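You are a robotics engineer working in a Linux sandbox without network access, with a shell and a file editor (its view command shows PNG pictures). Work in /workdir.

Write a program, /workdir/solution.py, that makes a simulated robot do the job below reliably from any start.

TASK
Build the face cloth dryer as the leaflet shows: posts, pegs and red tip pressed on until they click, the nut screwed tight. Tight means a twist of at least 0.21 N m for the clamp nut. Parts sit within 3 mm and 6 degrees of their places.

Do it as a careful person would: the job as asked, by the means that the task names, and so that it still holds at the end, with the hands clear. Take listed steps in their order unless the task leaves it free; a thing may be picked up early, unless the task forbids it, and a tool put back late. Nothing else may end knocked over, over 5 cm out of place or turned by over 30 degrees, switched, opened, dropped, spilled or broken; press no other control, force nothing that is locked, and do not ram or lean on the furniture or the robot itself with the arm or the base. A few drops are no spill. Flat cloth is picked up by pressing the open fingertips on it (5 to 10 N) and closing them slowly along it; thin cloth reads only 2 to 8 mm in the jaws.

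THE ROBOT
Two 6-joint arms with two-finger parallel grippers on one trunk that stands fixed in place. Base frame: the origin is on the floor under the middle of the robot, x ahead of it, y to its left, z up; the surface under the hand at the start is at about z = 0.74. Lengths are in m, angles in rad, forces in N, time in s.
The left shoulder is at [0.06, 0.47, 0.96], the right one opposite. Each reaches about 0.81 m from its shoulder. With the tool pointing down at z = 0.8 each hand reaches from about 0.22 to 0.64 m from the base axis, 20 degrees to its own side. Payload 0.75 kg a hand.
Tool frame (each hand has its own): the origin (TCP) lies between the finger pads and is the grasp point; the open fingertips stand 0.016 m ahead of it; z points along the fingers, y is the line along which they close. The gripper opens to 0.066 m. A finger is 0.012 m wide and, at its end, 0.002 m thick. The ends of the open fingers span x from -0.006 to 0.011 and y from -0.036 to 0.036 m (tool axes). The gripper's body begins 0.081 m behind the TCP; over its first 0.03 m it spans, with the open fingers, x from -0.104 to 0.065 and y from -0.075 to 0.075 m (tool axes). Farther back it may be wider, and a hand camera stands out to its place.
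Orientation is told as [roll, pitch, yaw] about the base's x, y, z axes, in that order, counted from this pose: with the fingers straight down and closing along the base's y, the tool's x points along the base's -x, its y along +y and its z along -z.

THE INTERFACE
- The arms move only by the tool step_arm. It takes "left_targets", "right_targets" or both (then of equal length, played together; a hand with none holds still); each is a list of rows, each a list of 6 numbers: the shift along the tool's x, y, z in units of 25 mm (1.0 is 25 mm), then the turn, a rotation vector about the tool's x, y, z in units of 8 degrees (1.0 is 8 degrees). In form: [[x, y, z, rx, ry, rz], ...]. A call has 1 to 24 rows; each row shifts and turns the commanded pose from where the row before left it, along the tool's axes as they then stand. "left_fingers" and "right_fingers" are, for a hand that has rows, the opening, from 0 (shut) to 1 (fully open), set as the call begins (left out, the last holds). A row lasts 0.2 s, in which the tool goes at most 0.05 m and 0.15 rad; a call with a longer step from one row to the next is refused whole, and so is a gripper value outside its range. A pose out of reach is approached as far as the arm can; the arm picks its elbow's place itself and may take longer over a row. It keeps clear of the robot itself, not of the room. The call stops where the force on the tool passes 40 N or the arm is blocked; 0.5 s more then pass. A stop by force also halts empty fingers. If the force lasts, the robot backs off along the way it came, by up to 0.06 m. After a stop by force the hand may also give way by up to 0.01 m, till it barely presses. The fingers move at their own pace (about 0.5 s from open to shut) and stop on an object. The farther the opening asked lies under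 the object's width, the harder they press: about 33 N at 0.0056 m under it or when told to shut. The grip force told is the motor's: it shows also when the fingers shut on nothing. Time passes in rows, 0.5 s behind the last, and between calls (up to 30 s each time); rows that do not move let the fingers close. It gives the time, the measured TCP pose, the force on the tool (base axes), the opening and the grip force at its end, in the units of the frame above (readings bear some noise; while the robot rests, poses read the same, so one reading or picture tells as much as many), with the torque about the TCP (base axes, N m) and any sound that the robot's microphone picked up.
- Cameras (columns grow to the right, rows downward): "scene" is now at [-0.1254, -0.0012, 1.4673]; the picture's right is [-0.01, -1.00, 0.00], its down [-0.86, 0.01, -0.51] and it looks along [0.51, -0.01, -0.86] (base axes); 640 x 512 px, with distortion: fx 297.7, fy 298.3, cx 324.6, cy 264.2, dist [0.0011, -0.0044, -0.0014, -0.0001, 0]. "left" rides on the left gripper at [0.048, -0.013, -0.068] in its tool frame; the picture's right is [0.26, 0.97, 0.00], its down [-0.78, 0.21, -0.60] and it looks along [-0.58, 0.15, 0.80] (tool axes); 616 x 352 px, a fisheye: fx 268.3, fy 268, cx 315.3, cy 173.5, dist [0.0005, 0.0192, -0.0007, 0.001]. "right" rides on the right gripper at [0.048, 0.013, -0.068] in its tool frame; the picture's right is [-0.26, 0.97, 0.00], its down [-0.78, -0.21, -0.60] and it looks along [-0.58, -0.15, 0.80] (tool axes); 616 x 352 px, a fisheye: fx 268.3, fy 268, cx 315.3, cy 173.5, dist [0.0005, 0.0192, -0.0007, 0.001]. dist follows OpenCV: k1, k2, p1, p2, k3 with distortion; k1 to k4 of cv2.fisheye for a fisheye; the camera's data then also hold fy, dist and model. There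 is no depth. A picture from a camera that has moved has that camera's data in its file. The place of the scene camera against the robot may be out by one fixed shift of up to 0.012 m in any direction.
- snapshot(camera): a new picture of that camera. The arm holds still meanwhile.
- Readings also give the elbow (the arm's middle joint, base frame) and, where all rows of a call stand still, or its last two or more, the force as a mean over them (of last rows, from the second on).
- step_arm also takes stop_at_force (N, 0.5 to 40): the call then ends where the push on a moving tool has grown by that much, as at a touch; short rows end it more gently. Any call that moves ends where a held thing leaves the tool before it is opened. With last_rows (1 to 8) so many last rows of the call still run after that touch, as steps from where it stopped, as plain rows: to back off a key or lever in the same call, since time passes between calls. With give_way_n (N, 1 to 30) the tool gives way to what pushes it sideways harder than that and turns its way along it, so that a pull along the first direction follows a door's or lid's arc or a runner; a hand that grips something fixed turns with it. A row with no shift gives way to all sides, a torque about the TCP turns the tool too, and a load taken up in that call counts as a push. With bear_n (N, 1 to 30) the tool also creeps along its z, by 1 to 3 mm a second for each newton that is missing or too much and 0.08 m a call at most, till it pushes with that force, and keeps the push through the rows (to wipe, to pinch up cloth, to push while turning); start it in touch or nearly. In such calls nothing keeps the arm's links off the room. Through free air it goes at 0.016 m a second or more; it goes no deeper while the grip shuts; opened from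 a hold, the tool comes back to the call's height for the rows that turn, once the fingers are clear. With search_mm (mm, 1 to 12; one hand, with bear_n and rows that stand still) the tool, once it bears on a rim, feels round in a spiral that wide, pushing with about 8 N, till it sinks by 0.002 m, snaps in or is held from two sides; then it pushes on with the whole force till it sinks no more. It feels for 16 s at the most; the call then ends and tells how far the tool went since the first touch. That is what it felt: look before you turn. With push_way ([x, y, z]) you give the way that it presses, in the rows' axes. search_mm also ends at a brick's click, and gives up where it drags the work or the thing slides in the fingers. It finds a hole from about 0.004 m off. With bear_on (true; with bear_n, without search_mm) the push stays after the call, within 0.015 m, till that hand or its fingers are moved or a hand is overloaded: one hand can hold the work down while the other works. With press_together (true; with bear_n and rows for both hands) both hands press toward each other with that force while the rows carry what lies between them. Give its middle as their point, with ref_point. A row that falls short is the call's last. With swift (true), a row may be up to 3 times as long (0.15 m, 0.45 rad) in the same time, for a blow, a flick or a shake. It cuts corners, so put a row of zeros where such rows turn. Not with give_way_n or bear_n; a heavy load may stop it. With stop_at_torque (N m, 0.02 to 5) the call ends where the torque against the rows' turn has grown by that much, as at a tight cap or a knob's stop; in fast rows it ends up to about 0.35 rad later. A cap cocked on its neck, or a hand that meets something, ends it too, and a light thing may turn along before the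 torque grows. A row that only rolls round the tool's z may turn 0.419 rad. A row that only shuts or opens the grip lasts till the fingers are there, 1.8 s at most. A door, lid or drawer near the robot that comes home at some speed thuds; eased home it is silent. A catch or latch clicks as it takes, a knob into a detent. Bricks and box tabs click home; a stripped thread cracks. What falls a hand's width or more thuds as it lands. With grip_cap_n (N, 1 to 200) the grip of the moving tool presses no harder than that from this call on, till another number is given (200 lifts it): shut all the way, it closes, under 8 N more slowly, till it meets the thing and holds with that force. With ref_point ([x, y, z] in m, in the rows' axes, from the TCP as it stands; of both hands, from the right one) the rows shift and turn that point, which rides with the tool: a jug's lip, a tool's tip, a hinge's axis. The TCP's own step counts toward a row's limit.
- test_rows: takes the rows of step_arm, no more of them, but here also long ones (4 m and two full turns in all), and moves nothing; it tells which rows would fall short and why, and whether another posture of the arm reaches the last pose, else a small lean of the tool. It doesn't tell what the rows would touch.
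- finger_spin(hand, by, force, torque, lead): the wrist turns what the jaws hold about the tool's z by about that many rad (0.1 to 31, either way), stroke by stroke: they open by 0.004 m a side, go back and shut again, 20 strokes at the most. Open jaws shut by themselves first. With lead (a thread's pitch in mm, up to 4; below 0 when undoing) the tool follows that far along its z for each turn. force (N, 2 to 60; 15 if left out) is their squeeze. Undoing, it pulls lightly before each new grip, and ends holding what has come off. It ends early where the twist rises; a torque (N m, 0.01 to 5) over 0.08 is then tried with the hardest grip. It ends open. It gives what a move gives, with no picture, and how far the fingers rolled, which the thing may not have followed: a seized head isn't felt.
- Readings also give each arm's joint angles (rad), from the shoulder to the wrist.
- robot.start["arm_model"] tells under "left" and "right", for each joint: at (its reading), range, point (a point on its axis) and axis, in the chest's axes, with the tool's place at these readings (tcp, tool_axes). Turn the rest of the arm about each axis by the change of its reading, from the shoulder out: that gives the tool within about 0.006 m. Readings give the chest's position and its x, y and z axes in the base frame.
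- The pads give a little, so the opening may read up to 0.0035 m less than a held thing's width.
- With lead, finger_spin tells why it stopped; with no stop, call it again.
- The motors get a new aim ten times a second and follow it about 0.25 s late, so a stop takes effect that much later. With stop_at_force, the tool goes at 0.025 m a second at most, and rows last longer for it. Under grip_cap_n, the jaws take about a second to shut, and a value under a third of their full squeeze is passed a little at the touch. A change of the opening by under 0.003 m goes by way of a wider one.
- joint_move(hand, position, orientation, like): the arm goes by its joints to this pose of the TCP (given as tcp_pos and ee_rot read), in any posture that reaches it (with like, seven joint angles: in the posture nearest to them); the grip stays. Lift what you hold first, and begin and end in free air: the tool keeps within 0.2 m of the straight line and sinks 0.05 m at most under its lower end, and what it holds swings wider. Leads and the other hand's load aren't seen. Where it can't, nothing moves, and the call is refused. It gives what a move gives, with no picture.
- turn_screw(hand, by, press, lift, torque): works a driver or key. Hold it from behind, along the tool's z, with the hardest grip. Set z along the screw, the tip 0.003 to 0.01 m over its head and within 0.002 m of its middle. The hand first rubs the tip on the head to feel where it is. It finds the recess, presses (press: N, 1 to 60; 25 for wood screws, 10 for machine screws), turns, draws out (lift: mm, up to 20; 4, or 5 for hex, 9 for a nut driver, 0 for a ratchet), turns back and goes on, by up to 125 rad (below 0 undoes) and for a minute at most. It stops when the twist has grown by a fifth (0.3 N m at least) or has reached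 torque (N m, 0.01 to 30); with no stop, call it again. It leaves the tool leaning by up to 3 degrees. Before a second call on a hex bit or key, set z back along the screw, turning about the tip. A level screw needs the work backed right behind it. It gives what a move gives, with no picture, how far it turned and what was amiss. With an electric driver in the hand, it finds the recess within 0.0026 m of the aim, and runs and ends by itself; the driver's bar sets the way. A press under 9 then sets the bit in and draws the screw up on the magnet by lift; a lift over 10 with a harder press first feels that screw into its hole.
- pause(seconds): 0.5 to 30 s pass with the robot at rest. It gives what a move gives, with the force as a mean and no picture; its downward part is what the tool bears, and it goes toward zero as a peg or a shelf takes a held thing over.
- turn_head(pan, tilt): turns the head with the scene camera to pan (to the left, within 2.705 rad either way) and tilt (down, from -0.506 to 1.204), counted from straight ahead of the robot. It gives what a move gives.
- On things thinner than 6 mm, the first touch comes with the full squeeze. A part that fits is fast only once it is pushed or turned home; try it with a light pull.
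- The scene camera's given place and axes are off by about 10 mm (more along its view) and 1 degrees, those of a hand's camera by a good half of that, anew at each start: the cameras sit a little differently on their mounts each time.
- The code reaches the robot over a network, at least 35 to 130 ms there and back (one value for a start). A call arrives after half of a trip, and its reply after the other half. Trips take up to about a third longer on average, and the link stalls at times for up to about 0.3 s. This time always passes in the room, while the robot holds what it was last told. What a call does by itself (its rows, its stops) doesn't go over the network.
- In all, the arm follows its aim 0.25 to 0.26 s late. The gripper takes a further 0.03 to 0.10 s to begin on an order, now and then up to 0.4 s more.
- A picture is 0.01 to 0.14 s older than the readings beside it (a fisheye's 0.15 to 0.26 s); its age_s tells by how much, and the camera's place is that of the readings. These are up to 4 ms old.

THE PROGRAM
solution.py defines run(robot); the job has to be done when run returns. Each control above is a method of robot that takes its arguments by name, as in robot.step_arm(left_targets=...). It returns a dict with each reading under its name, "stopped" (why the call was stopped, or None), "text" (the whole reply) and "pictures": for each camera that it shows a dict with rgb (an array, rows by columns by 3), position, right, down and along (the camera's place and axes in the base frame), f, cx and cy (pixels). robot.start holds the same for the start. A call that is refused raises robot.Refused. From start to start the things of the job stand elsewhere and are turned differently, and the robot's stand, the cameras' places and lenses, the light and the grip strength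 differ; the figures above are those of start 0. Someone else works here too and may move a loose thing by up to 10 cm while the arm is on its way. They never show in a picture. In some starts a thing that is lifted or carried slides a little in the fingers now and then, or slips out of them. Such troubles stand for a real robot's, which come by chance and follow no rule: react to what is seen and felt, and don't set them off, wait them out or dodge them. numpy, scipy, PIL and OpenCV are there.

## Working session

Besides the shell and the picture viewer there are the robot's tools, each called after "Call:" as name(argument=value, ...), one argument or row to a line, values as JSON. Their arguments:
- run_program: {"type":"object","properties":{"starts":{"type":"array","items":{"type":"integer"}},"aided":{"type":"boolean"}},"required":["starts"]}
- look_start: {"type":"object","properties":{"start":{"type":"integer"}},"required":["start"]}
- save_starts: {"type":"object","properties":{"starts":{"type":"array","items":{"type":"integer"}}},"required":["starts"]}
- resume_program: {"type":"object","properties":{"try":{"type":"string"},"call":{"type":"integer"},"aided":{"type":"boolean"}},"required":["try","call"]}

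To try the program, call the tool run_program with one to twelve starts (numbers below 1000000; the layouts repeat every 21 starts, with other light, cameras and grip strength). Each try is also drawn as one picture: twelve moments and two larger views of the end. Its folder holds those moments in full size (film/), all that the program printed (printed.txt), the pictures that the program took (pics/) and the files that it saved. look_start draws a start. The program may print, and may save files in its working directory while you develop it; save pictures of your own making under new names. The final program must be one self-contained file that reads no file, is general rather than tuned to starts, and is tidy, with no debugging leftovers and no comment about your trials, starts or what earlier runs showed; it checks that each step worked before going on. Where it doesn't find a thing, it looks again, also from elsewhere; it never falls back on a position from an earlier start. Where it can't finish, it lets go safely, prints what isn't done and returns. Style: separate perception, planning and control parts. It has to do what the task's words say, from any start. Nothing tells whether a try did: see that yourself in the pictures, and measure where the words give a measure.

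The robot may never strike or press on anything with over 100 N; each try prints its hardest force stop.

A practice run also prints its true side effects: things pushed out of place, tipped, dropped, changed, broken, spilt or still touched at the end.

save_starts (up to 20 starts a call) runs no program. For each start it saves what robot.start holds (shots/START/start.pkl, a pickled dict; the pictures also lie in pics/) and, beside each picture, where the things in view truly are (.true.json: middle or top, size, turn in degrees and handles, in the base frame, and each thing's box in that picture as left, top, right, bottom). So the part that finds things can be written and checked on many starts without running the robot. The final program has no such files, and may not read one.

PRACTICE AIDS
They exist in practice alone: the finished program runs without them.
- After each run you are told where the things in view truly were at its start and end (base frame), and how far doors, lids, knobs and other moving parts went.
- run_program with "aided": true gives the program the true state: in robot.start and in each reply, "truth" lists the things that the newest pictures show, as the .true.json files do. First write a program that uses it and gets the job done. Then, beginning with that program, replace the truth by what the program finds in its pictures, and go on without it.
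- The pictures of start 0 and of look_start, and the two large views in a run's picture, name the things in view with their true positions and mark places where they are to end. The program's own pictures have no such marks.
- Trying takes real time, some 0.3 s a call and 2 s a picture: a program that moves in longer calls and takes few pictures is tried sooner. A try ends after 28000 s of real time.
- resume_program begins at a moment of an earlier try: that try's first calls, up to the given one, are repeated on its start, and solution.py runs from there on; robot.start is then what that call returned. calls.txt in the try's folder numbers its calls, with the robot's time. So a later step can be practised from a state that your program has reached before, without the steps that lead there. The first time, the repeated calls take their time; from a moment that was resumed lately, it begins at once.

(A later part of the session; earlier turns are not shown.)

```bash
cd /workdir; cat src/k_task.py
```

```text
# ======================================================================
# The job
# ======================================================================

def note(*words):
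    print(*words)


def in_lane(part, lane):
    return part.kind.cloud.room(part.pose[None], lane, 9 * MM)[0] < 8 * MM


class Builder:
    PATIENCE = 12

    def __init__(self, robot):
        self.rng = np.random.default_rng(0)
        self.world = World(make_hands(robot.start))
        self.link = Link(robot, self.world.hands)
        self.planner = Planner(self.world, self.rng)
        self.mover = Mover(self.link, self.world, self.rng)
        self.scout = Scout(self.link, self.world, self.planner, self.mover, self.rng)
        self.servos = self.mover.servos

    # ---- taking, handing over and putting down

    def close_on(self, hand, part, grip, width, gap, approach=None, span=None):
        """Bring the open fingers from where they hover to a grip, or askew of it to straddle a wider span, and shut them."""
        approach, span = (grip, width) if approach is None else (approach, span)
        servo, goal = self.servos[hand], part.pose @ approach
        try:
            for back, step, tolerance in ((12, 12, [1.2, 1.2, 3]), (0, 5, [1.8, 1.8, 1.3])):
                if servo.line(goal @ shift(z=-back * MM), step * MM, span + 2 * gap if back else None):
                    raise Trouble(f"the fingers are blocked on their way to the {part.name}")
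                servo.settle(goal @ shift(z=-back * MM), np.array(tolerance) * MM, 2)
            x, y, z = (inv(goal) @ hand.tool)[:3, 3]
            servo.fingers(0)
            note("  grip", part.name, hand.name, "miss", np.round([x / MM, y / MM, z / MM], 1), "width %.1f/%.1f" % (hand.opening / MM, width / MM))
            if not width - 5 * MM < hand.opening < span + 3.5 * MM:
                raise Trouble(f"the fingers missed the {part.name}")
        except Trouble:
            part.failures += 1
            servo.fingers(max(span, hand.opening) + 2 * gap)
            servo.line(hand.tool @ shift(z=-self.planner.HOVER))
            raise
        hand.load, hand.grip, hand.width = part, grip @ shift(x, 0, z), width

    def let_go(self, hand, gap=Kind.GAP):
        servo, hand.load = self.servos[hand], None
        servo.fingers(hand.width + 2 * gap)
        servo.line(hand.tool @ shift(z=-self.planner.BACK - 5 * MM))

    def take(self, part, choices, i):
        """Close on a part that lies on the table; False if it was not where it had been seen."""
        hand = choices.hand
        approach, span, _, index = (column[i] for column in part.kind.approaches)
        part.pose = expected = choices.poses[i]
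        hover = expected @ approach @ shift(z=-self.planner.HOVER)
        q, narrow = hand.nearest(hover, choices.postures[i]), span + 2 * choices.gaps[i]
        roomy = gripper_room(hover[None], WIDE_OPEN, self.world.obstacles())[0] > 7 * MM
        self.mover.make_room(hand, [q, choices.postures[i]])
        self.mover.travel(hand, q, WIDE_OPEN if roomy else narrow)
        share, = self.scout.measure([self.link.picture(hand)], {part: spread([3, 3, 1], [3, 3, 4])}, reconsider=True)
        note("  look", part.name, "%.2f" % share, np.round(offset(part.pose, expected) / ([MM] * 3 + [DEG] * 3), 1))
        if share < self.scout.PLAIN - 0.08 * part.doubts:
            part.pose, part.doubts = expected, part.doubts + 1
            if part.colour:
                part.lose()
            raise Trouble(f"the {part.name} is not where it was seen")
        if part.shape.differs(part.pose, expected):
            return False
        self.close_on(hand, part, part.kind.grips[index], part.kind.widths[index], choices.gaps[i], approach, span)
        return True

    def pick(self, part, choices, i):
        if not self.take(part, choices, i):
            return None
        hand = choices.hand
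        self.servos[hand].line(raised(hand.tool, self.planner.LIFT + 3 * MM))
        return hand

    def put_down(self, hand, poses):
        """Put the held part down in one of these poses or, failing that, on a free place."""
        part, servo = hand.load, self.servos[hand]
        near = (spot for anyhow in (False, True)
                for spot in islice(self.planner.handy_spots(part, hand, self.world.foot.middle, anyhow=anyhow), 15))
        while True:
            choice = self.planner.placings(hand, part, poses, joining=False, held=True) if len(poses) else None
            if choice and np.isfinite(choice.costs[0]):
                break
            poses = next(near, None)
            if poses is None:
                raise Trouble(f"there is no place for the {part.name}")
        q = hand.nearest(raised(choice.poses[0], self.planner.LIFT) @ hand.grip, choice.postures[0])
        self.mover.make_room(hand, [q, choice.postures[0]])
        self.mover.travel(hand, q)
        servo.line(raised(choice.poses[0], 7 * MM) @ hand.grip)
        servo.line(raised(choice.poses[0], -2 * MM) @ hand.grip, step=3 * MM)
        rested = shift(*(part.middle - apply(choice.poses[0], part.shape.middle)) * [1, 1, 0]) @ choice.poses[0]
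        self.let_go(hand, choice.gaps[0])
        part.pose = rested
        if self.scout.measure([self.link.picture(hand)], {part: spread([4, 4, 1], [3, 3, 6])})[0] < self.scout.SURE:
            part.pose = rested

    def hand_over(self, giver, costs, copies):
        """Pass the held part to the other hand, in the cheapest of its grips that both arms can meet for."""
        part, taker = giver.load, giver.other
        kind = part.kind
        for i in varied(kind.grips, costs, 8):
            grip = kind.shape.copies[copies[i]] @ kind.grips[i]
            meeting = self.planner.meeting(giver, grip)
            if meeting:
                break
        else:
            raise Trouble(f"the hands cannot meet to pass the {part.name}")
        self.mover.make_room(giver, [meeting[0]])
        self.mover.travel(giver, meeting[0])
        hover = taker.nearest(part.pose @ grip @ shift(z=-self.planner.HOVER), meeting[1])
        self.mover.travel(taker, hover, 50 * MM, may_send_away=False)
        pictures = [self.link.picture(giver), self.link.picture(taker)]
        before = part.pose
        share, = self.scout.measure(pictures, {part: held_doubt(giver) + spread(2.5, 0.5)}, anchor=1, reconsider=True)
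        note("  meet", part.name, "%.2f" % share, np.round(offset(part.pose, before) / ([MM] * 3 + [DEG] * 3), 1))
        giver.grip = inv(part.pose) @ giver.tool
        if part.shape.differs(part.pose, before) and np.linalg.norm(offset(part.pose, before)[3:]) > 0.4:
            return giver
        part.pose = part.pose @ kind.shape.copies[copies[i]]
        giver.grip = inv(part.pose) @ giver.tool
        self.close_on(taker, part, kind.grips[i], kind.widths[i], kind.GAP)
        self.let_go(giver)
        return taker

    def fetch(self, parts, places):
        """Get one of these like parts into a hand, in a grip that is fit for joining it at one of the places."""
        planner, kind = self.planner, parts[0].kind
        goals = [parent.pose @ seat for parent, seat in places]
        levels = planner.prospects(parts[0], goals)
        hand, handovers = next((hand for hand in self.world.hands if hand.load), None), 0
        for _ in range(10):
            if not hand:
                known = [part for part in parts if part.pose is not None and not part.parent]
                if not known:
                    raise Trouble(f"no {parts[0].name} is to be found")
                cost, part, choices, i = planner.best_pick(known, levels[-1])
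                note(" pick", parts[0].name, "%.2f" % cost, choices and choices.hand.name,
                     [[round(float(level[h].min()), 2) for h in self.world.hands] for level in levels])
                if kind.stands and cost > planner.REGRASP + 0.5:
                    if self.ferry(known[0], levels[0], cost):
                        continue
                if not np.isfinite(cost):
                    raise Trouble(f"there is no way to take the {parts[0].name}")
                hand, handovers = self.pick(part, choices, i), 0
                continue
            direct = planner.placings(hand, hand.load, goals, joining=True, held=True).costs[0]
            if kind.stands:
                return hand
            costs, copies = planner.partners(kind, hand.grip, hand.width)
            costs = costs + planner.HANDOVER + kind.weakness + levels[1 if handovers % 3 == 0 else 0][hand.other]
            note("  direct %.2f handover %.2f" % (direct, costs.min()))
            if np.isfinite(direct) and direct <= costs.min() + 0.2:
                return hand
            hand, handovers = self.hand_over(hand, costs, copies), handovers + 1
        raise Trouble(f"the {parts[0].name} could not be brought into a good grip")

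    def move(self, part, poses, choices, i):
        hand = self.pick(part, choices, i)
        if hand:
            self.put_down(hand, poses)

    def ferry(self, part, onward, direct_cost=np.inf):
        """Move a part to where it is easier to take, if that is worth it."""
        for cost, poses in self.planner.ferry_spots(part, onward):
            first, choices, i = self.planner.best_move(part, poses)
            note("  ferry %.2f + %.2f" % (first, cost))
            if 0.5 * first + self.planner.REGRASP + cost < direct_cost:
                self.move(part, poses, choices, i)
                return True
        return False

    # ---- making room for the dryer

    def tidy(self, part, dryer, lane):
        """Move a part if it lies in the foot's lane or if the dryer would be in the way of taking it."""
        world, planner, kind = self.world, self.planner, part.kind
        anyhow = onward = {hand: np.zeros(len(kind.grips)) for hand in world.hands}
        with world.imagining(dryer, part.name):
            if kind.stands:
                onward = planner.prospects(part, [dryer[part.name][0].pose])[0]
        for _ in range(4):
            if part.pose is None:
                return
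            with world.imagining(dryer, part.name):
                later = planner.best_pick([part], onward)[0] - min(costs.min() for costs in onward.values())
            if not in_lane(part, lane) and (later < 1 or later < planner.best_pick([part], anyhow)[0] + 0.7):
                return
            note(" tidy", part.name, part.middle, "lane" if in_lane(part, lane) else "later %.1f" % later)
            receiver = min(world.hands, key=lambda hand: onward[hand].min() + 10 * np.linalg.norm(part.middle - hand.shoulder))
            best = (np.inf,)
            for poses in islice(planner.handy_spots(part, receiver, dryer["foot"][0].middle, lane), 8):
                with world.imagining(dryer, part.name):
                    if not kind.stands or planner.best_pick([part], onward, poses)[0] < 2:
                        best = min(best, (*planner.best_move(part, poses), poses), key=lambda option: option[0])
                if best[0] < 1:
                    break
            if np.isfinite(best[0]):
                hand = self.pick(part, *best[1:3])
                if hand:
                    with world.imagining(dryer, part.name):
                        choice = planner.placings(hand, part, best[3], joining=False, held=True)
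                    self.put_down(hand, choice.poses[:1] if np.isfinite(choice.costs[0]) else best[3])
            elif not self.ferry(part, {receiver: anyhow[receiver], receiver.other: anyhow[receiver] + np.inf}):
                return

    def place_foot(self):
        """Slide the foot to where both hands can work on it, once the way is clear."""
        world, foot = self.world, self.world.foot
        for attempt in range(7):
            site = self.planner.foot_site() if attempt < 6 else foot.pose[:3, 3]
            note("site", site, "from", foot.pose[:3, 3], [round(float(np.linalg.norm((site - h.shoulder)[:2])), 3) for h in world.hands])
            way = (site - foot.pose[:3, 3]) * [1, 1, 0]
            lane = [foot.moved(shift(*way * share) @ foot.pose) for share in np.linspace(0.1, 1, 10)]
            there = np.linalg.norm(way) < 5 * MM
            if there or not attempt or any(in_lane(part, lane) for part in world.loose()):
                for part in world.loose():
                    self.tidy(part, world.finished(site), lane)
            if there:
                return
            if not any(in_lane(part, lane) for part in world.loose()):
                self.slide_foot(way)

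    def slide_foot(self, way):
        foot, best = self.world.foot, (np.inf,)
        for hand in self.world.hands:
            choices = self.planner.pickings(hand, foot)
            costs, postures = choices.costs + foot.kind.flaws, choices.postures
            for share in np.linspace(0.1, 1, 10):
                ends = shift(*way * share) @ choices.poses @ foot.kind.grips
                postures, before = hand.nearest(ends, postures), postures
                costs += np.where(np.abs(postures - before).max(1) < 0.4, 0.15 * hand.strain(postures), np.inf)
            costs += np.where(gripper_room(ends, WIDE_OPEN, self.world.obstacles(foot)) > 5 * MM, 0, np.inf)
            best = min(best, (costs.min(), choices, costs.argmin()), key=lambda option: option[0])
        if not np.isfinite(best[0]):
            raise Trouble("no hand can slide the foot")
        if not self.take(foot, *best[1:]):
            return
        hand = best[1].hand
        servo, goal, level = self.servos[hand], shift(*way) @ hand.tool, foot.pose
        try:
            servo.line(goal)
            for force in np.arange(4, 22, 1.5):
                left = (goal - hand.tool)[:3, 3] * [1, 1, 0]
                if left @ unit(way) < 3 * MM or servo.press(foot.middle, force * unit([way] * 2), unit([left] * 2), goal):
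                    break
            servo.relax()
        finally:
            self.let_go(hand, 8 * MM)
            foot.pose = shift(*(foot.pose[:2, 3] - level[:2, 3])) @ level
        share, = self.scout.measure([self.link.picture(hand)], {foot: spread([5, 5, 0.5], [0.2, 0.2, 12])})
        note("  foot %.2f" % share, foot.pose[:3, 3])

    # ---- joining

    def add(self, name, places):
        """Join one more part of this name at one of the places."""
        hand = self.fetch(self.world.parts[name], places)
        (Screwing if name == "nut" else Joining)(self, hand, places).run()

    # ---- the whole job

    def next_step(self):
        """Do the next thing that the leaflet asks for; False if there is none."""
        world = self.world
        if not world.surveyed:
            self.scout.survey()
            world.surveyed = True
        elif not world.foot_placed:
            self.place_foot()
            world.foot_placed = True
        elif world.open_steps():
            self.add(*world.open_steps()[0])
        else:
            return False
        return True

    def recover(self, troubles):
        """Put down what is not wanted or keeps failing in its present grip, and look for what is missing."""
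        world = self.world
        if world.surveyed and world.open_steps():
            wanted = world.open_steps()[0][0] if world.foot_placed else "foot"
            for hand in world.hands:
                if hand.load and (hand.load.name != wanted or troubles % 3 == 0):
                    self.put_down(hand, [])
            self.scout.search_missing(wanted)
            if world.foot.pose is None:
                raise Trouble("the foot is not to be found")

    def finish(self):
        """Leave the hands empty and clear, and tell what is not done."""
        world = self.world
        for hand in sorted(world.hands, key=lambda hand: not hand.load):
            try:
                if hand.load:
                    self.put_down(hand, [])
                self.mover.rest(hand)
            except Trouble as trouble:
                print(f"the {hand.name} arm stays where it is:", trouble)
        undone = [f"{name} ({len(places)} to go)" for name, places in world.open_steps()]
        undone += [part.fault for part in world.built() if part.fault]
        print("not done: " + ", ".join(undone) if undone else "the dryer is built")

    def build(self):
        troubles = 0
        while troubles < self.PATIENCE:
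            try:
                if troubles:
                    self.recover(troubles)
                if not self.next_step():
                    break
                troubles = 0
            except Trouble as trouble:
                print("trying again:", trouble)
                troubles += 1
        self.finish()


def fmt(twist):
    return np.round(twist / ([MM] * 3 + [DEG] * 3), 1)


class Joining:
    """Puts the part that a hand holds on its seat, while the other hand watches."""

    PECKS = np.array([[0, 0], [0, 0], [1, 0], [-1, 0], [0, 1], [0, -1], [2, 0], [-2, 0]]) * 1.2 * MM

    def __init__(self, builder, hand, places):
        self.builder, self.hand, self.part, self.servo = builder, hand, hand.load, builder.servos[hand]
        self.kind, self.world, self.link = self.part.kind, builder.world, builder.link
        self.choice = builder.planner.placings(hand, self.part, [parent.pose @ seat for parent, seat in places], joining=True, held=True)
        if not np.isfinite(self.choice.costs[0]):
            raise Trouble(f"the {self.part.name} cannot be joined in this grip")
        self.parent = places[self.choice.which[0]][0]
        self.seat = inv(self.parent.pose) @ self.choice.poses[0]
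        self.watched, self.clicks, self.aside = False, self.link.clicks, np.zeros(2)

    @property
    def home(self):
        return self.parent.pose @ self.seat

    def tool_at(self, height):
        return self.home @ shift(*self.aside, height) @ self.hand.grip

    def astray(self):
        """The twist from the seat to the part, in the seat's axes."""
        return offset(inv(self.home) @ self.part.pose, np.eye(4))

    @property
    def fast(self):
        return self.link.clicks > self.clicks

    @property
    def inside(self):
        astray = self.astray()
        return np.linalg.norm(astray[:2]) < 4 * MM and astray[2] < self.kind.entry - 3 * MM

    @property
    def done(self):
        return self.fast if self.kind.clicks else self.astray()[2] < self.kind.slack

    # ---- looking

    def pictures(self):
        return [self.link.picture(eye) for eye in (self.hand, self.hand.other)[:1 + self.watched]]

    def look(self, pictures, *doubts):
        """Measure the part and its counterpart against each other; tell whether both are confirmed.

        Of the fits with each of the doubts, a later one has to be plainly better to be preferred.
        """
        hand, part, scout = self.hand, self.part, self.builder.scout
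        post, hub = (self.world.parts[name][0] for name in ("threaded post", "hub"))
        guide = together([post, hub] if hub.parent and self.parent in (post, hub) else [self.parent])
        before, was, fits = part.pose, guide.pose, []
        if self.inside:
            part.pose = shift(*self.home[:3, :2] @ -self.astray()[:2]) @ before
            fits.append((scout.measure_joined(pictures, part, guide), part.pose, guide.pose))
        for doubt in doubts:
            part.pose, guide.pose = before, was
            shares = scout.measure(pictures, {part: doubt, guide: spread([2.5, 2.5, 2], [0.8, 0.8, 3])})
            fits.append((shares, part.pose, guide.pose))
        note("  fits", *[np.round(fit[0], 2) for fit in fits]) if len(fits) > 1 else None
        shares, part.pose, guide.pose = fits[np.argmax([sum(fit[0]) - 0.04 * i for i, fit in enumerate(fits)])]
        seen = min(shares[:1 + self.watched]) > Scout.SURE
        moved = offset(part.pose, before)
        if seen:
            self.world.correct(guide.members[0], guide.pose)
        else:
            part.pose = before
        if hand.load:
            hand.grip = inv(part.pose) @ hand.tool
        note("  joint", np.round(shares, 2), fmt(moved), fmt(offset(guide.pose, was)), "astray", fmt(self.astray()))
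        return seen

    def confirm(self, pictures=None):
        """Look at the held part, and once more with wider doubts if that does not do."""
        pictures, doubt = pictures or self.pictures(), square_up(self.hand)
        if not (self.look(pictures, doubt / 16, doubt) or self.look(pictures, 4 * doubt, 9 * held_doubt(self.hand))):
            raise Trouble(f"the {self.part.name} and the {self.parent.name} are not seen as expected")
        if np.linalg.norm(self.astray()[3:]) > 25 * DEG:
            raise Trouble(f"the {self.part.name} has turned in the fingers")
        if not (self.inside or np.isfinite(self.hand.strain(self.hand.nearest(self.tool_at(0), self.hand.joints)))):
            raise Trouble(f"the {self.part.name} cannot be joined as it lies in the fingers")

    def check(self):
        """Look for the part in its joint, once the fingers are off it."""
        part, pictures = self.part, self.pictures()
        guesses = [part.pose] * (part.pose is not None) + [self.home @ shift(z=self.kind.entry * share) for share in (0.1, 0.6, 1)]
        for part.pose in guesses:
            if self.look(pictures, spread([2, 2, 4], [2, 2, 4])) and np.linalg.norm(self.astray()[:2]) < 4 * MM:
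                break
        else:
            part.pose = self.home
            if not self.fast:
                part.lose()
                raise Trouble(f"the {part.name} is not on its seat")
        note("  RESULT", part.name, "clicks", self.link.clicks - self.clicks, fmt(self.astray()))

    # ---- moving

    def sweep(self):
        """The postures that the arm takes at work, with the first at the joint's mouth and the last well over it."""
        return [self.hand.nearest(T, self.choice.postures[0]) for T in
                (self.tool_at(self.kind.entry), self.tool_at(0), self.tool_at(0) @ shift(z=-Planner.BACK),
                 self.tool_at(self.kind.lift))]

    def approach(self):
        hand, mover, postures = self.hand, self.builder.mover, self.sweep()
        mover.make_room(hand, postures)
        mover.travel(hand, postures[-1])
        points = apply(self.home, grid([-0.006, -0.006, 0.004], [0.006, 0.006, self.kind.entry + 0.016], 0.012).reshape(-1, 3))
        self.watched = self.builder.scout.watch(hand.other, points, hand, postures)
        pictures = self.pictures()
        if self.parent.name == "arm":
            self.builder.scout.measure_crown(pictures)
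        self.confirm(pictures)

    def hover(self, height, tolerance):
        """Come to a height over the seat, centred to within the tolerance."""
        self.servo.settle(self.tool_at(height), np.array([tolerance, tolerance, 2 * MM]), 4, inv(self.hand.grip)[:3, 3])

    def push(self, height, force):
        """Bear toward a height over the seat while the push leans round in a circle, so that the bevels guide the part."""
        around, axes = np.vstack([np.c_[regular(10, 1.0), np.zeros(10)], np.zeros((2, 3))]), self.home[:3, :3].T
        forces = min(0.3 * force, 2.5) * around - force * EZ
        self.servo.press(self.part.pose[:3, 3], forces @ axes, (around - EZ) @ axes, self.tool_at(height))
        note("  push %2d" % force, fmt(self.astray()))

    def enter(self):
        """Set the part on the mouth of the joint and push; tell whether it went in."""
        entry = self.kind.entry
        self.hover(entry + 3.5 * MM, 0.8 * MM)
        note("  hover  ", fmt(self.astray()), np.round(self.aside / MM, 1))
        self.servo.touch(self.tool_at(entry - 2 * MM), np.array([0.5, 0.5, 1.5]) * MM, inv(self.hand.grip)[:3, 3])
        note("  touch  ", fmt(self.astray()))
        for force in (4, 8):
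            self.push(entry - 2 * MM, force)
            if self.fast or self.astray()[2] < entry - 4 * MM:
                return True
        return False

    def insert(self):
        """Try where the joint is seen, then round about; most of all along the line of sight, where pictures tell least."""
        kind, eye = self.kind, self.hand.other if self.watched else self.hand
        if kind.clear > kind.entry:
            self.servo.line(self.tool_at(kind.clear + 8 * MM))
            self.confirm()
            self.hover(kind.clear + 4 * MM, 1.2 * MM)
        x, y, _ = apply(inv(self.home), (eye.tool @ eye.rig.mount)[:3, 3])
        for self.aside in self.PECKS @ rz(np.arctan2(y, x))[:2, :2].T:
            self.servo.line(self.tool_at(kind.entry + 7 * MM))
            self.confirm()
            if self.enter():
                return
        raise Trouble(f"the {self.part.name} does not go in")

    def drive(self, forces=(4, 8, 13, 19, 26)):
        """Push the part down to its seat, harder only where it sticks, and on till it clicks if it is one that does."""
        level = 0
        for _ in range(10):
            height = self.astray()[2]
            self.push(max(height - 6 * MM, 0), forces[level])
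            if self.fast if self.kind.clicks else level and self.astray()[2] < 2 * MM:
                break
            level += self.astray()[2] > height - 1.5 * MM or self.astray()[2] < 3 * MM
            if level == len(forces):
                break
        self.servo.relax()

    def fasten(self):
        """Drive the part home; if no click tells that it is, see where it has got to, for it may slide in the fingers."""
        for _ in range(2):
            self.drive()
            if self.fast:
                return
            self.confirm()
            if not self.inside:
                raise Trouble(f"the {self.part.name} has missed its joint")
            if self.done:
                return

    def run(self):
        builder, hand, part, gap = self.builder, self.hand, self.part, self.choice.gaps[0]
        self.approach()
        for attempt in range(4):
            try:
                builder.close_on(hand, part, hand.grip, hand.width, gap) if attempt else self.insert()
                self.fasten()
            except Trouble as trouble:
                if hand.load and not (self.fast or self.inside):
                    self.servo.line(raised(hand.tool, self.kind.lift - self.astray()[2]))
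                    raise
                print(trouble)
            builder.let_go(hand, gap)
            self.check()
            if self.done:
                break
        else:
            part.fault = f"the {part.name} is not surely home"
        part.parent, part.seat = self.parent, self.seat
        if part.name == "hub":
            self.parent.pose = part.pose @ inv(self.seat)


class Screwing(Joining):
    """Sets the nut on its thread, runs it down with a light grip and turns it tight with a firm one."""

    TIGHT, TORQUE = 0.29, 0.33
    LIGHT_GRIP, FULL_GRIP = 10, 200
    fast = done = False

    def sweep(self):
        postures = super().sweep()
        return postures[:1] + [q + [0, 0, 0, 0, 0, roll] for q in postures[:2] for roll in np.arange(1, 8) * np.pi / 4] + postures[1:]

    def roll_range(self):
        """How far the wrist can roll back and on from where it is."""
        rolls, q = np.arange(0, 3.0, 0.05), self.hand.joints
        free = np.isfinite(self.hand.strain(np.c_[np.tile(q[:5] + [0, 0, 0, 0, 0.02], (len(rolls), 1)), rolls]))
        return np.array([-1, 1]) * rolls[free].max(initial=1.0) - q[5]

    def bear(self):
        down = -self.home[None, :3, 2].repeat(2, 0)
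        self.servo.press(self.part.pose[:3, 3], 3 * down, down)

    def regrip(self):
        """Let go, roll back, look, and take the nut lightly with the wrist's axis on the rod's."""
        hand, part, servo = self.hand, self.part, self.servo
        servo.relax()
        hand.load = None
        servo.fingers(hand.width + 16 * MM)
        servo.roll(self.roll_range()[0])
        if not self.look(self.pictures(), spread([1, 1, 3], [1.5, 1.5, 1])):
            raise Trouble("the nut is not seen on its thread")
        upright = turn_onto(hand.tool[:3, 2], -self.home[:3, 2]) @ hand.tool[:3, :3]
        tip = EZ * FINGERTIP[2]
        goal = frame(upright, apply(self.home, EZ * (self.astray()[2] + 4.5 * MM))) @ shift(*-tip)
        servo.settle(goal, np.array([0.8, 0.8, 1.3]) * MM, 4, tip)
        servo.fingers(0, grip_cap_n=self.LIGHT_GRIP)
        note("  regrip", fmt(offset(goal, hand.tool)), "%.1f" % (hand.opening / MM))
        hand.load, hand.grip = part, inv(part.pose) @ hand.tool

    def tighten(self):
        """Turn slowly with a firm grip; tell whether the nut then withstands the torque."""
        self.servo.fingers(0, grip_cap_n=self.FULL_GRIP)
        for _ in range(4):
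            if self.roll_range()[1] > 0.6 and self.servo.roll(0.5, 0.025, stop_at_torque=self.TORQUE):
                if self.servo.twist(self.TIGHT):
                    return True
            note("  slow", self.hand.joints[5], self.link.reading[self.hand.name + "_wrist_torque"])
        return False

    def fasten(self):
        hand, servo = self.hand, self.servo
        if not self.fast:
            self.drive((4, 8))
        try:
            for stroke in range(14):
                self.bear()
                self.fast = True
                stopped = servo.roll(self.roll_range()[1], stop_at_torque=0.15)
                note("  STROKE", stroke, stopped, hand.joints[5], fmt(self.astray()), self.link.reading[hand.name + "_wrist_torque"])
                self.done = bool(stopped) and self.astray()[2] < 5.5 * MM and self.tighten()
                if self.done:
                    break
                self.regrip()
            servo.relax()
        finally:
            servo.fingers(hand.width + 2 * Kind.GAP, grip_cap_n=self.FULL_GRIP)
            hand.load = None
        for arm in self.world.parts["arm"]:
            arm.pose = arm.parent.pose @ arm.seat if arm.parent else arm.pose


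def run(robot):
    Builder(robot).build()
```

```bash
cd /workdir; cat src/h_planner.py
```

```text
# ======================================================================
# Planning: grasps, routes, places and viewpoints
# ======================================================================

class Trouble(Exception):
    """A step did not go as planned."""


class World:
    """What is known of the table and of the things on it."""

    def __init__(self, hands):
        self.hands, self.parts = hands, make_parts()
        self.height = 0.74
        self.stand = Body("robot's stand", slab_shape(-300, 190, -700, 700, -300, 0), pose=shift(z=0.85))
        self.table = Body("table", slab_shape(0, 900, 0, 1800, -60, 0))
        self.wall = Body("wall", slab_shape(-700, 900, -200, -30, -100, 900))
        self.neighbour = Body("next table", slab_shape(0, 900, 1270, 1800, 0, 110))
        self.set_table(shift(0.25, -0.59, self.height))
        self.board, self.rack = Body("board", board_shape(), "wood"), Body("rack", rack_shape(), "wood")
        self.leaflet = Body("leaflet", leaflet_shape(), "white")
        self.foot = self.parts["foot"][0]
        self.surveyed = self.foot_placed = False
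        self.imagined = []

    def set_table(self, corner):
        """Place the table by its near right corner, with the wall on its right and the next table on its left."""
        self.table.pose = self.wall.pose = self.neighbour.pose = corner
        self.front_edge = corner[0, 3] + corner[0, 1] * (-0.1 - corner[1, 3])

    def things(self, *without):
        """All that has a known place, but for the robot and the bare table."""
        every = [self.board, self.rack, self.leaflet] + [part for parts in self.parts.values() for part in parts]
        return [body for body in every if body.pose is not None and body not in without]

    def obstacles(self, *without):
        return [self.table, self.stand, self.wall, self.neighbour] + self.imagined + self.things(*without)

    def finished(self, site):
        """The bodies of the dryer as it will stand at this site, by name."""
        bodies = {"foot": [self.foot.moved(frame(self.foot.pose[:3, :3], site))]}
        for name, under, seats in STEPS:
            bodies[name] = [self.parts[name][0].moved(parent.pose @ seat) for parent in bodies[under] for seat in seats]
        return bodies

    @contextmanager
    def imagining(self, dryer, name):
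        """Take the dryer as an obstacle, as far as it will be built when the last part of this name is fetched."""
        names = list(dryer)[:list(dryer).index(name) + (len(dryer[name]) > 1)]
        self.imagined = [body for earlier in names for body in dryer[earlier]]
        try:
            yield
        finally:
            self.imagined = []

    def built(self):
        return [self.foot] + [part for parts in self.parts.values() for part in parts if part.parent]

    def above(self, part):
        """A part of the dryer and all that it carries."""
        return [part] + [body for other in self.built() if other.parent is part for body in self.above(other)]

    def correct(self, part, pose):
        """Give a part of the dryer a new pose. What it carries follows, and a post draws along what is under it."""
        twist, upper = offset(pose, part.pose), self.above(part)
        change = nudge(shift(*part.pose[:3, 3]), twist) @ shift(*-part.pose[:3, 3])
        drawn = shift(*twist[:3] * (part.name != "arm"))
        for body in self.built():
            body.pose = (change if body in upper else drawn) @ body.pose

    def open_steps(self):
        """The leaflet's steps that are not done: the part's name, and the free places for it."""
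        steps = []
        for name, under, seats in STEPS:
            places = [(parent, seat) for parent in self.parts[under] for seat in seats if not any(
                part.parent is parent and np.allclose(part.seat[:3, 3], seat[:3, 3], atol=MM) for part in self.parts[name])]
            steps += [(name, places)] if places else []
        return steps

    def loose(self, *without):
        return [body for body in self.things(self.foot, *without) if isinstance(body, Part) and not body.parent]


class Choices:
    """For each grip of a kind, the cheapest way to take it up or to set it down with one hand."""

    def __init__(self, hand, poses, costs, postures, gaps):
        """costs, postures and gaps have a row for each pose of the part and a column for each grip."""
        self.hand, self.which = hand, costs.argmin(0)
        column = np.arange(costs.shape[1])
        self.poses, self.costs = poses[self.which], costs[self.which, column]
        self.postures, self.gaps = postures[self.which, column], gaps[self.which, column]


class Planner:
    HOVER, LIFT, BACK = 55 * MM, 35 * MM, 35 * MM
    HANDOVER, REGRASP = 0.9, 1.2

    def __init__(self, world, rng):
        self.world, self.rng = world, rng

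    def _choices(self, hand, poses, grips, widths, lift, back, rate):
        """Rate all reachable pairs of pose and grip, with the fingers well apart or, failing that, less."""
        tools = (poses[:, None] @ grips).reshape(-1, 4, 4)
        widths = np.tile(widths, len(poses))
        postures, strain = hand.postures(tools, raised(tools, lift), tools @ shift(z=-back))
        live = np.flatnonzero(np.isfinite(strain) & (apply_each(tools, EZ * -0.14)[:, 2] > self.world.height + 0.04))
        live = live[hand.link_room(postures[live], self.world.obstacles(*self.world.loose()), 5 * MM) > 0]
        costs, gaps = np.full(len(tools), np.inf), np.zeros(len(tools))
        for gap, extra in ((Kind.GAP, 0.0), (2.3 * MM, 0.5)):
            cost = strain[live] + extra + rate(tools[live], widths[live], gap)
            better = cost < costs[live]
            costs[live[better]], gaps[live[better]] = cost[better], gap
            live = live[cost > strain[live] + 0.5]
        shape = (len(poses), len(grips))
        return Choices(hand, poses, costs.reshape(shape), postures.reshape(*shape, 6), gaps.reshape(shape))

    @staticmethod
    def _rate(checks):
        """Add up penalties for lack of room. Each check: tools, openings, obstacles, least and ample room."""
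        cost = np.zeros(len(checks[0][0]))
        for tools, openings, obstacles, least, ample, weight in checks:
            live = np.flatnonzero(np.isfinite(cost))
            room = gripper_room(tools[live], openings[live], obstacles, ample)
            cost[live] += np.where(room > least, weight * ramp(room, ample, least) ** 2, np.inf)
        return cost

    def pickings(self, hand, part, pose=None):
        """The ways to pick the part up from where it lies, or from another pose."""
        kind, pose = part.kind, part.pose if pose is None else pose
        loose = self.world.loose(part)
        firm = self.world.obstacles(part, *loose)

        def rate(tools, widths, gap):
            wide = widths + 2 * gap
            return self._rate([(tools, wide, firm, 0.6 * MM, 1.2 * MM, 0.2), (tools, widths, firm, 0.4 * MM, 0.5 * MM, 0),
                               (tools @ shift(z=-5 * MM), wide, firm, 0.6 * MM, 4 * MM, 1),
                               (tools, wide, loose, -3 * MM, 3 * MM, 3), (tools, widths, loose, -3 * MM, 1 * MM, 2)] +
                              [(trip, wide, firm + loose, -1 * MM, 4 * MM, 1) for trip in
                               (tools @ shift(z=-15 * MM), tools @ shift(z=-30 * MM), raised(tools, 15 * MM))] +
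                              [(trip, wide, firm + loose, 4 * MM, 10 * MM, 0.5) for trip in
                               (tools @ shift(z=-self.HOVER), raised(tools, self.LIFT))])

        tools, widths, costs, _ = kind.approaches
        choices = self._choices(hand, pose @ kind.shape.copies, tools, widths, self.LIFT, self.HOVER, rate)
        under_another = kind.cloud.room(raised(pose, 6 * MM)[None], loose, 0.0)[0] < -1.5 * MM
        choices.costs += costs + 2.0 * under_another
        return choices

    def placings(self, hand, part, goals, joining, held=False):
        """The ways to join the part, or to put it down, at any of the goals; for the grip in hand or for all."""
        kind, obstacles = part.kind, self.world.obstacles(part)
        if held:
            grips, widths, flaws = hand.grip[None], np.array([hand.width]), np.array([kind.flaw_of(hand.grip)])
        else:
            grips, widths, flaws = kind.grips, kind.widths, kind.flaws + 0.5 * kind.weakness
        flaws = flaws if joining else np.zeros(len(grips))
        lift = kind.lift if joining else self.LIFT
        least, ample = (1.5 * MM, 6 * MM) if joining else (-1 * MM, 0)

        def rate(tools, widths, gap):
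            wide = widths + 2 * gap
            return self._rate([(tools, wide, obstacles, least, ample, 0.6)] +
                              [(trip, wide, obstacles, 2 * MM, 6 * MM, 0.4) for trip in
                               (tools @ shift(z=-15 * MM), raised(tools, lift / 2))] +
                              [(trip, wide, obstacles, 4 * MM, 10 * MM, 0.4) for trip in
                               (tools @ shift(z=-self.BACK), raised(tools, lift))])

        poses = (np.array(goals)[:, None] @ kind.shape.copies).reshape(-1, 4, 4)
        usable = np.where(np.isfinite(flaws)[:, None, None], grips, np.nan)
        choices = self._choices(hand, poses, usable, widths, lift, self.BACK, rate)
        choices.costs += flaws
        choices.which //= len(kind.shape.copies)
        return choices

    @staticmethod
    def partners(kind, grip, width):
        """For each grip of the kind, the cost of sharing the part with this one, and the best copy of it."""
        grips = (kind.shape.copies[:, None] @ kind.grips).reshape(-1, 4, 4)
        wide = np.tile(kind.widths + 2 * kind.GAP, len(kind.shape.copies))
        cost = np.where(grips[:, :3, 2] @ grip[:3, 2] < 0.5, 0.0, np.inf)
        for mine, theirs in ((0, 0), (0, 0.025), (0.025, 0)):
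            live = np.flatnonzero(np.isfinite(cost))
            room = gripper_room(grips[live] @ shift(z=-theirs), wide[live],
                                gripper_bodies(grip @ shift(z=-mine), width + 2 * kind.GAP), 12 * MM)
            cost[live] = np.maximum(cost[live], np.where(room > 4 * MM, 0.6 * ramp(room, 12 * MM, 4 * MM), np.inf))
        cost = cost.reshape(-1, len(kind.grips))
        return cost.min(0), cost.argmin(0)

    def prospects(self, part, goals):
        """For each hand and grip, the cost of joining the part with at most 0, 1 and 2 handovers on the way."""
        kind, hands = part.kind, self.world.hands
        levels = [{hand: self.placings(hand, part, goals, joining=True).costs for hand in hands}]
        for _ in range(0 if kind.stands else 2):
            level = {hand: costs.copy() for hand, costs in levels[-1].items()}
            for hand in hands:
                onward = levels[-1][hand.other] + kind.weakness
                for i in varied(kind.grips, onward, 14):
                    if i not in kind.partners:
                        kind.partners[i] = self.partners(kind, kind.grips[i], kind.widths[i])[0]
                    np.minimum(level[hand], self.HANDOVER + kind.partners[i] + onward[i], out=level[hand])
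            levels.append(level)
        return levels

    def best_pick(self, parts, onward, poses=None):
        """Of all parts, hands and grips the cheapest, counting the way onward: cost, part, choices, grip."""
        options = [(np.inf, None, None, None)]
        for part, pose in zip(parts, poses or [None] * len(parts)):
            for hand in self.world.hands:
                if np.isfinite(onward[hand]).any():
                    choices = self.pickings(hand, part, pose)
                    total = choices.costs + onward[hand][part.kind.approaches[3]] + part.failures * self.rng.random(len(choices.costs)) * 0.5
                    options.append((total.min() + 0.3 * part.failures, part, choices, total.argmin()))
        return min(options, key=lambda option: option[0])

    def spots(self, part, rate, keep_off=(), anyhow=False):
        """For one free place after another, best first by their rating, the poses in which the part may rest there."""
        world, shape, cloud = self.world, part.shape, part.kind.cloud
        boards = [world.board, world.rack]
        others = world.things(part, *boards) + list(keep_off)
        places = apply(world.table.pose, grid([0.03, 0.05 + shape.radius, 0], [0.5, 1.08 - shape.radius, 0], 0.012).reshape(-1, 3))
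        places[:, 2] = ground_at(places, boards, world.height)
        room = np.min([body.shape.distance(apply(inv(body.pose), places + EZ * height))
                       for body in others for height in (4 * MM, 12 * MM)], 0)
        score = np.where(room > 0.02, rate(places) + 0.5 * ramp(room - shape.radius, 0.045, 0), np.inf)
        corners = np.vstack(shape.corners) - shape.middle
        lying = shape.rests[:1] if part.kind.stands else shape.rests if anyhow else shape.rests[1:3]
        turns = [rz(yaw) @ R for R in lying for yaw in np.arange(0, 360, 30 if shape.symmetry == 1 else 360) * DEG]
        rests = np.array([frame(R, -EZ * (corners @ R[2]).min()) for R in turns])
        outlines = corners @ rests[:, :3, :3].transpose(0, 2, 1) * (1 + 8 * MM / shape.radius)
        for i in np.argsort(score)[:np.isfinite(score).sum()]:
            if np.isfinite(score[i]):
                around = places[i] + outlines
                level = (ground_at(around, boards, world.height) == places[i, 2]) & (around[..., 0] > world.front_edge + 0.01)
                poses = shift(*places[i]) @ rests[level.all(1)] @ shift(*-shape.middle)
                poses = poses[cloud.room(raised(poses, 8 * MM), boards, 8 * MM) > 7 * MM]
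                poses = poses[cloud.room(poses, others, 15 * MM) > 14 * MM]
                if len(poses):
                    score[np.linalg.norm(places - places[i], axis=1) < 0.04] = np.inf
                    yield list(poses)

    def handy_spots(self, part, hand, site, keep_off=(), anyhow=False):
        """Free places that are easy for this hand, not far from the part and not near the dryer's site."""
        def rate(places):
            reach = np.linalg.norm((places - hand.shoulder)[:, :2], axis=1)
            from_site, from_part = (np.linalg.norm((places - point)[:, :2], axis=1) for point in (site, part.middle))
            return 8 * np.abs(reach - 0.42) + 2 * ramp(from_site, 0.3, 0.1) + from_part

        return self.spots(part, rate, keep_off, anyhow)

    def best_move(self, part, poses):
        """The cheapest way for one hand to take the part to one of these poses: cost, choices, grip."""
        ends = {hand: self.placings(hand, part, poses, joining=False).costs for hand in self.world.hands}
        imagined, self.world.imagined = self.world.imagined, []
        cost, _, choices, i = self.best_pick([part], ends)
        self.world.imagined = imagined
        return cost, choices, i

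    def ferry_spots(self, part, onward):
        """Free places, best first, from which a hand can take the part onward; and what that costs."""
        receiver = min(onward, key=lambda hand: onward[hand].min())
        near_part = np.linalg.norm((part.middle - receiver.shoulder)[:2]) < 0.7

        def rate(places):
            far = [np.linalg.norm((places - hand.shoulder)[:, :2], axis=1) for hand in (receiver, receiver.other)]
            return 3 * ramp(far[0], 0.48, 0.75) ** 2 + (0.2 if near_part else 2) * ramp(far[1], 0.5, 0.75) ** 2

        spots = list(islice(self.spots(part, rate), 8))
        costs = [self.best_pick([part], onward, poses[:1])[0] for poses in spots]
        return [(costs[i], spots[i]) for i in np.argsort(costs) if np.isfinite(costs[i])]

    def meeting(self, giver, grip, count=12000):
        """Postures of both hands for a handover to this grip, or None."""
        world, taker, part = self.world, giver.other, giver.load
        poses = np.tile(np.eye(4), (count, 1, 1))
        poses[:, :3, :3] = Rotation.random(count, self.rng).as_matrix()
        poses[:, :3, 3] = self.rng.uniform([world.front_edge + 0.1, -0.25, world.height + 0.1],
                                           [world.front_edge + 0.28, 0.25, world.height + 0.52], (count, 3))
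        poses = poses @ shift(*-part.shape.middle)
        mine, theirs = poses @ giver.grip, poses @ grip
        (given, cost), (taken, strain) = (hand.postures(tools, tools @ shift(z=-self.HOVER))
                                          for hand, tools in ((giver, mine), (taker, theirs)))
        cost = cost + strain + 1.5 * poses[:, 2, 3] + 0.05 * np.abs(given - giver.joints).max(1)
        order, obstacles = np.argsort(np.nan_to_num(cost, nan=np.inf))[:np.isfinite(cost).sum()], world.obstacles(part)
        for first in range(0, len(order), 300):
            best = order[first:first + 300]
            for hand, q in ((giver, given), (taker, taken)):
                best = best[hand.room(q[best], obstacles, 31 * MM) > 30 * MM]
            for i in best:
                if min(giver.link_room(given[i], taker.bodies(taken[i]), 0.02)[0],
                       taker.link_room(taken[i], giver.bodies(given[i]), 0.02)[0]) > 0.01:
                    return given[i], taken[i]
        return None

    def views(self, hand, targets, distances, elevations, obstacles, margin):
        """Random free postures, one try for each target, from which the camera looks at it; and their strain."""
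        count, mount = len(targets), hand.rig.mount
        bearing = np.arctan2(*(targets - hand.shoulder)[:, 1::-1].T)
        angles = self.rng.uniform([-1.3, -1.7, -np.pi], [1.3, 0.5, np.pi], (count, 3)) + bearing[:, None] * EX
        tools = np.tile(np.eye(4), (count, 1, 1))
        tools[:, :3, :3] = Rotation.from_euler("ZYZ", angles + [0, np.pi, 0]).as_matrix()
        sight = tools[:, :3, :3] @ mount[:3, :3] @ unit([0, -0.2, 1])
        eyes = targets - sight * self.rng.uniform(*distances, (count, 1))
        tools[:, :3, 3] = eyes - tools[:, :3, :3] @ mount[:3, 3]
        steep = np.arcsin(-sight[:, 2]) / DEG
        postures, strain = hand.postures(tools[(steep > elevations[0]) & (steep < elevations[1])])
        postures, strain = postures[np.isfinite(strain)], strain[np.isfinite(strain)]
        free = hand.room(postures, obstacles, margin + MM) > margin
        return postures[free], strain[free]

    def best_view(self, hand, points, blockers, obstacles, eye, depth):
        """A posture from which the camera sees most of these points, across the sight from another eye; or None."""
        middle = points.mean(0)
        near = 0.1 + np.ptp(points, axis=0).max() / 3
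        postures, strain = self.views(hand, np.tile(middle, (1200, 1)), (near, near + depth), (10, 60), obstacles, 22 * MM)
        eyes = (hand.tools(postures) @ hand.rig.mount)[:, :3, 3]
        cost = 0.4 * strain + 0.12 * np.abs(postures - hand.joints).max(1) + 4 * np.linalg.norm(eyes - middle, axis=1)
        cost += 0.8 * (unit(eyes - middle) @ unit(eye - middle)) ** 2
        best = np.argsort(cost)[:40]
        hidden = np.array([hidden_share(points, eyes[i], blockers) for i in best])
        return postures[best[np.argmin(cost[best] + 2 * hidden)]] if len(best) else None

    def survey_views(self, hands, lenses, cells, count, obstacles):
        """For each hand a round of varied postures; together they see each cell from several sides."""
        options = []
        for hand in hands:
            targets = cells[self.rng.integers(len(cells), size=1500)]
            postures, strain = self.views(hand, targets, (0.2, 0.33), (42, 80), obstacles, 30 * MM)
            for q, cost, camera in list(zip(postures, strain, hand.tools(postures) @ hand.rig.mount))[:250]:
                seen, lens = apply(inv(camera), cells), lenses[hand]
                sharp = np.minimum(1, (0.26 / np.linalg.norm(seen, axis=1)) ** 2.5)
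                options.append((hand, q, cost, camera, lens.lookup(lens.clear, lens.pixels(seen)) * sharp))
        rounds, covering = {hand: [] for hand in hands}, np.zeros(len(cells))
        if not options:
            return rounds
        sights, turns = np.array([o[4] for o in options]), np.array([o[3][:3, :3] for o in options])
        appeal = np.exp(-0.4 * np.array([o[2] for o in options]))
        for _ in range(count):
            best = np.argmax(appeal * (np.exp(-covering / 1.5) * (1 - np.exp(-sights / 1.5))).sum(1))
            hand, q = options[best][:2]
            rounds[hand].append(q)
            covering += sights[best]
            alike = ramp((turns * turns[best]).sum((1, 2)), 1.8, 3)
            appeal *= np.where([o[0] is hand for o in options], 0.9 - 0.45 * alike, 1)
        return {hand: shortest_round(hand.joints, postures) for hand, postures in rounds.items()}

    def foot_site(self):
        """Where the foot should stand: one hand must reach straight down onto the nut, and the other come near."""
        world = self.world
        left, right = world.board.middle[1], world.rack.middle[1]
        places = grid([world.front_edge + 0.07, right, 0], [0.65, left, 0], 2 * MM).reshape(-1, 3) + EZ * world.height
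        places = np.vstack([places, world.foot.pose[:3, 3]])
        reach = np.sort([np.linalg.norm((places - hand.shoulder)[:, :2], axis=1) for hand in world.hands], 0)
        cost = 12 * np.maximum(reach[0] - 0.475, 0) + 100 * np.maximum(reach[0] - 0.495, 0) + 2 * reach[1] - 0.7 * (places[:, 1] > 0)
        cost += 20 * np.maximum(world.front_edge + 0.09 - places[:, 0], 0)
        for board in (world.board, world.rack):
            beside = np.abs(apply(inv(board.pose), places[:-1]) - board.shape.middle) - (board.shape.high - board.shape.middle)
            cost[:-1] += np.where(np.linalg.norm(np.maximum(beside[:, :2], 0), axis=1) > 0.088, 0, 50)
        cost[-1] -= 0.3
        return places[cost.argmin()]


def varied(grips, costs, count):
    """The indices of some cheap grips that differ from each other."""
    costs, chosen = costs.copy(), []
    while len(chosen) < count and np.isfinite(costs.min()):
        i = costs.argmin()
        chosen.append(i)
        apart = np.linalg.norm(grips[:, :3, 2] - grips[i, :3, 2], axis=1) + np.linalg.norm(grips[:, :3, 3] - grips[i, :3, 3], axis=1) / 0.04
        costs += 0.3 * ramp(apart, 0.9, 0.2)
        costs[i] = np.inf
    return chosen


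def shortest_round(start, postures):
    """The postures in an order that keeps the way from the start short."""
    ordered, left = [start], list(postures)
    while left:
        ordered.append(left.pop(int(np.argmin([np.abs(q - ordered[-1]).max() for q in left]))))
    return ordered[1:]


def hidden_share(points, eye, blockers):
    hidden = np.zeros(len(points), bool)
    for body in blockers:
        back = inv(body.pose)
        hidden |= body.shape.hides(apply(back, points), apply(back, eye))
    return hidden.mean()
```

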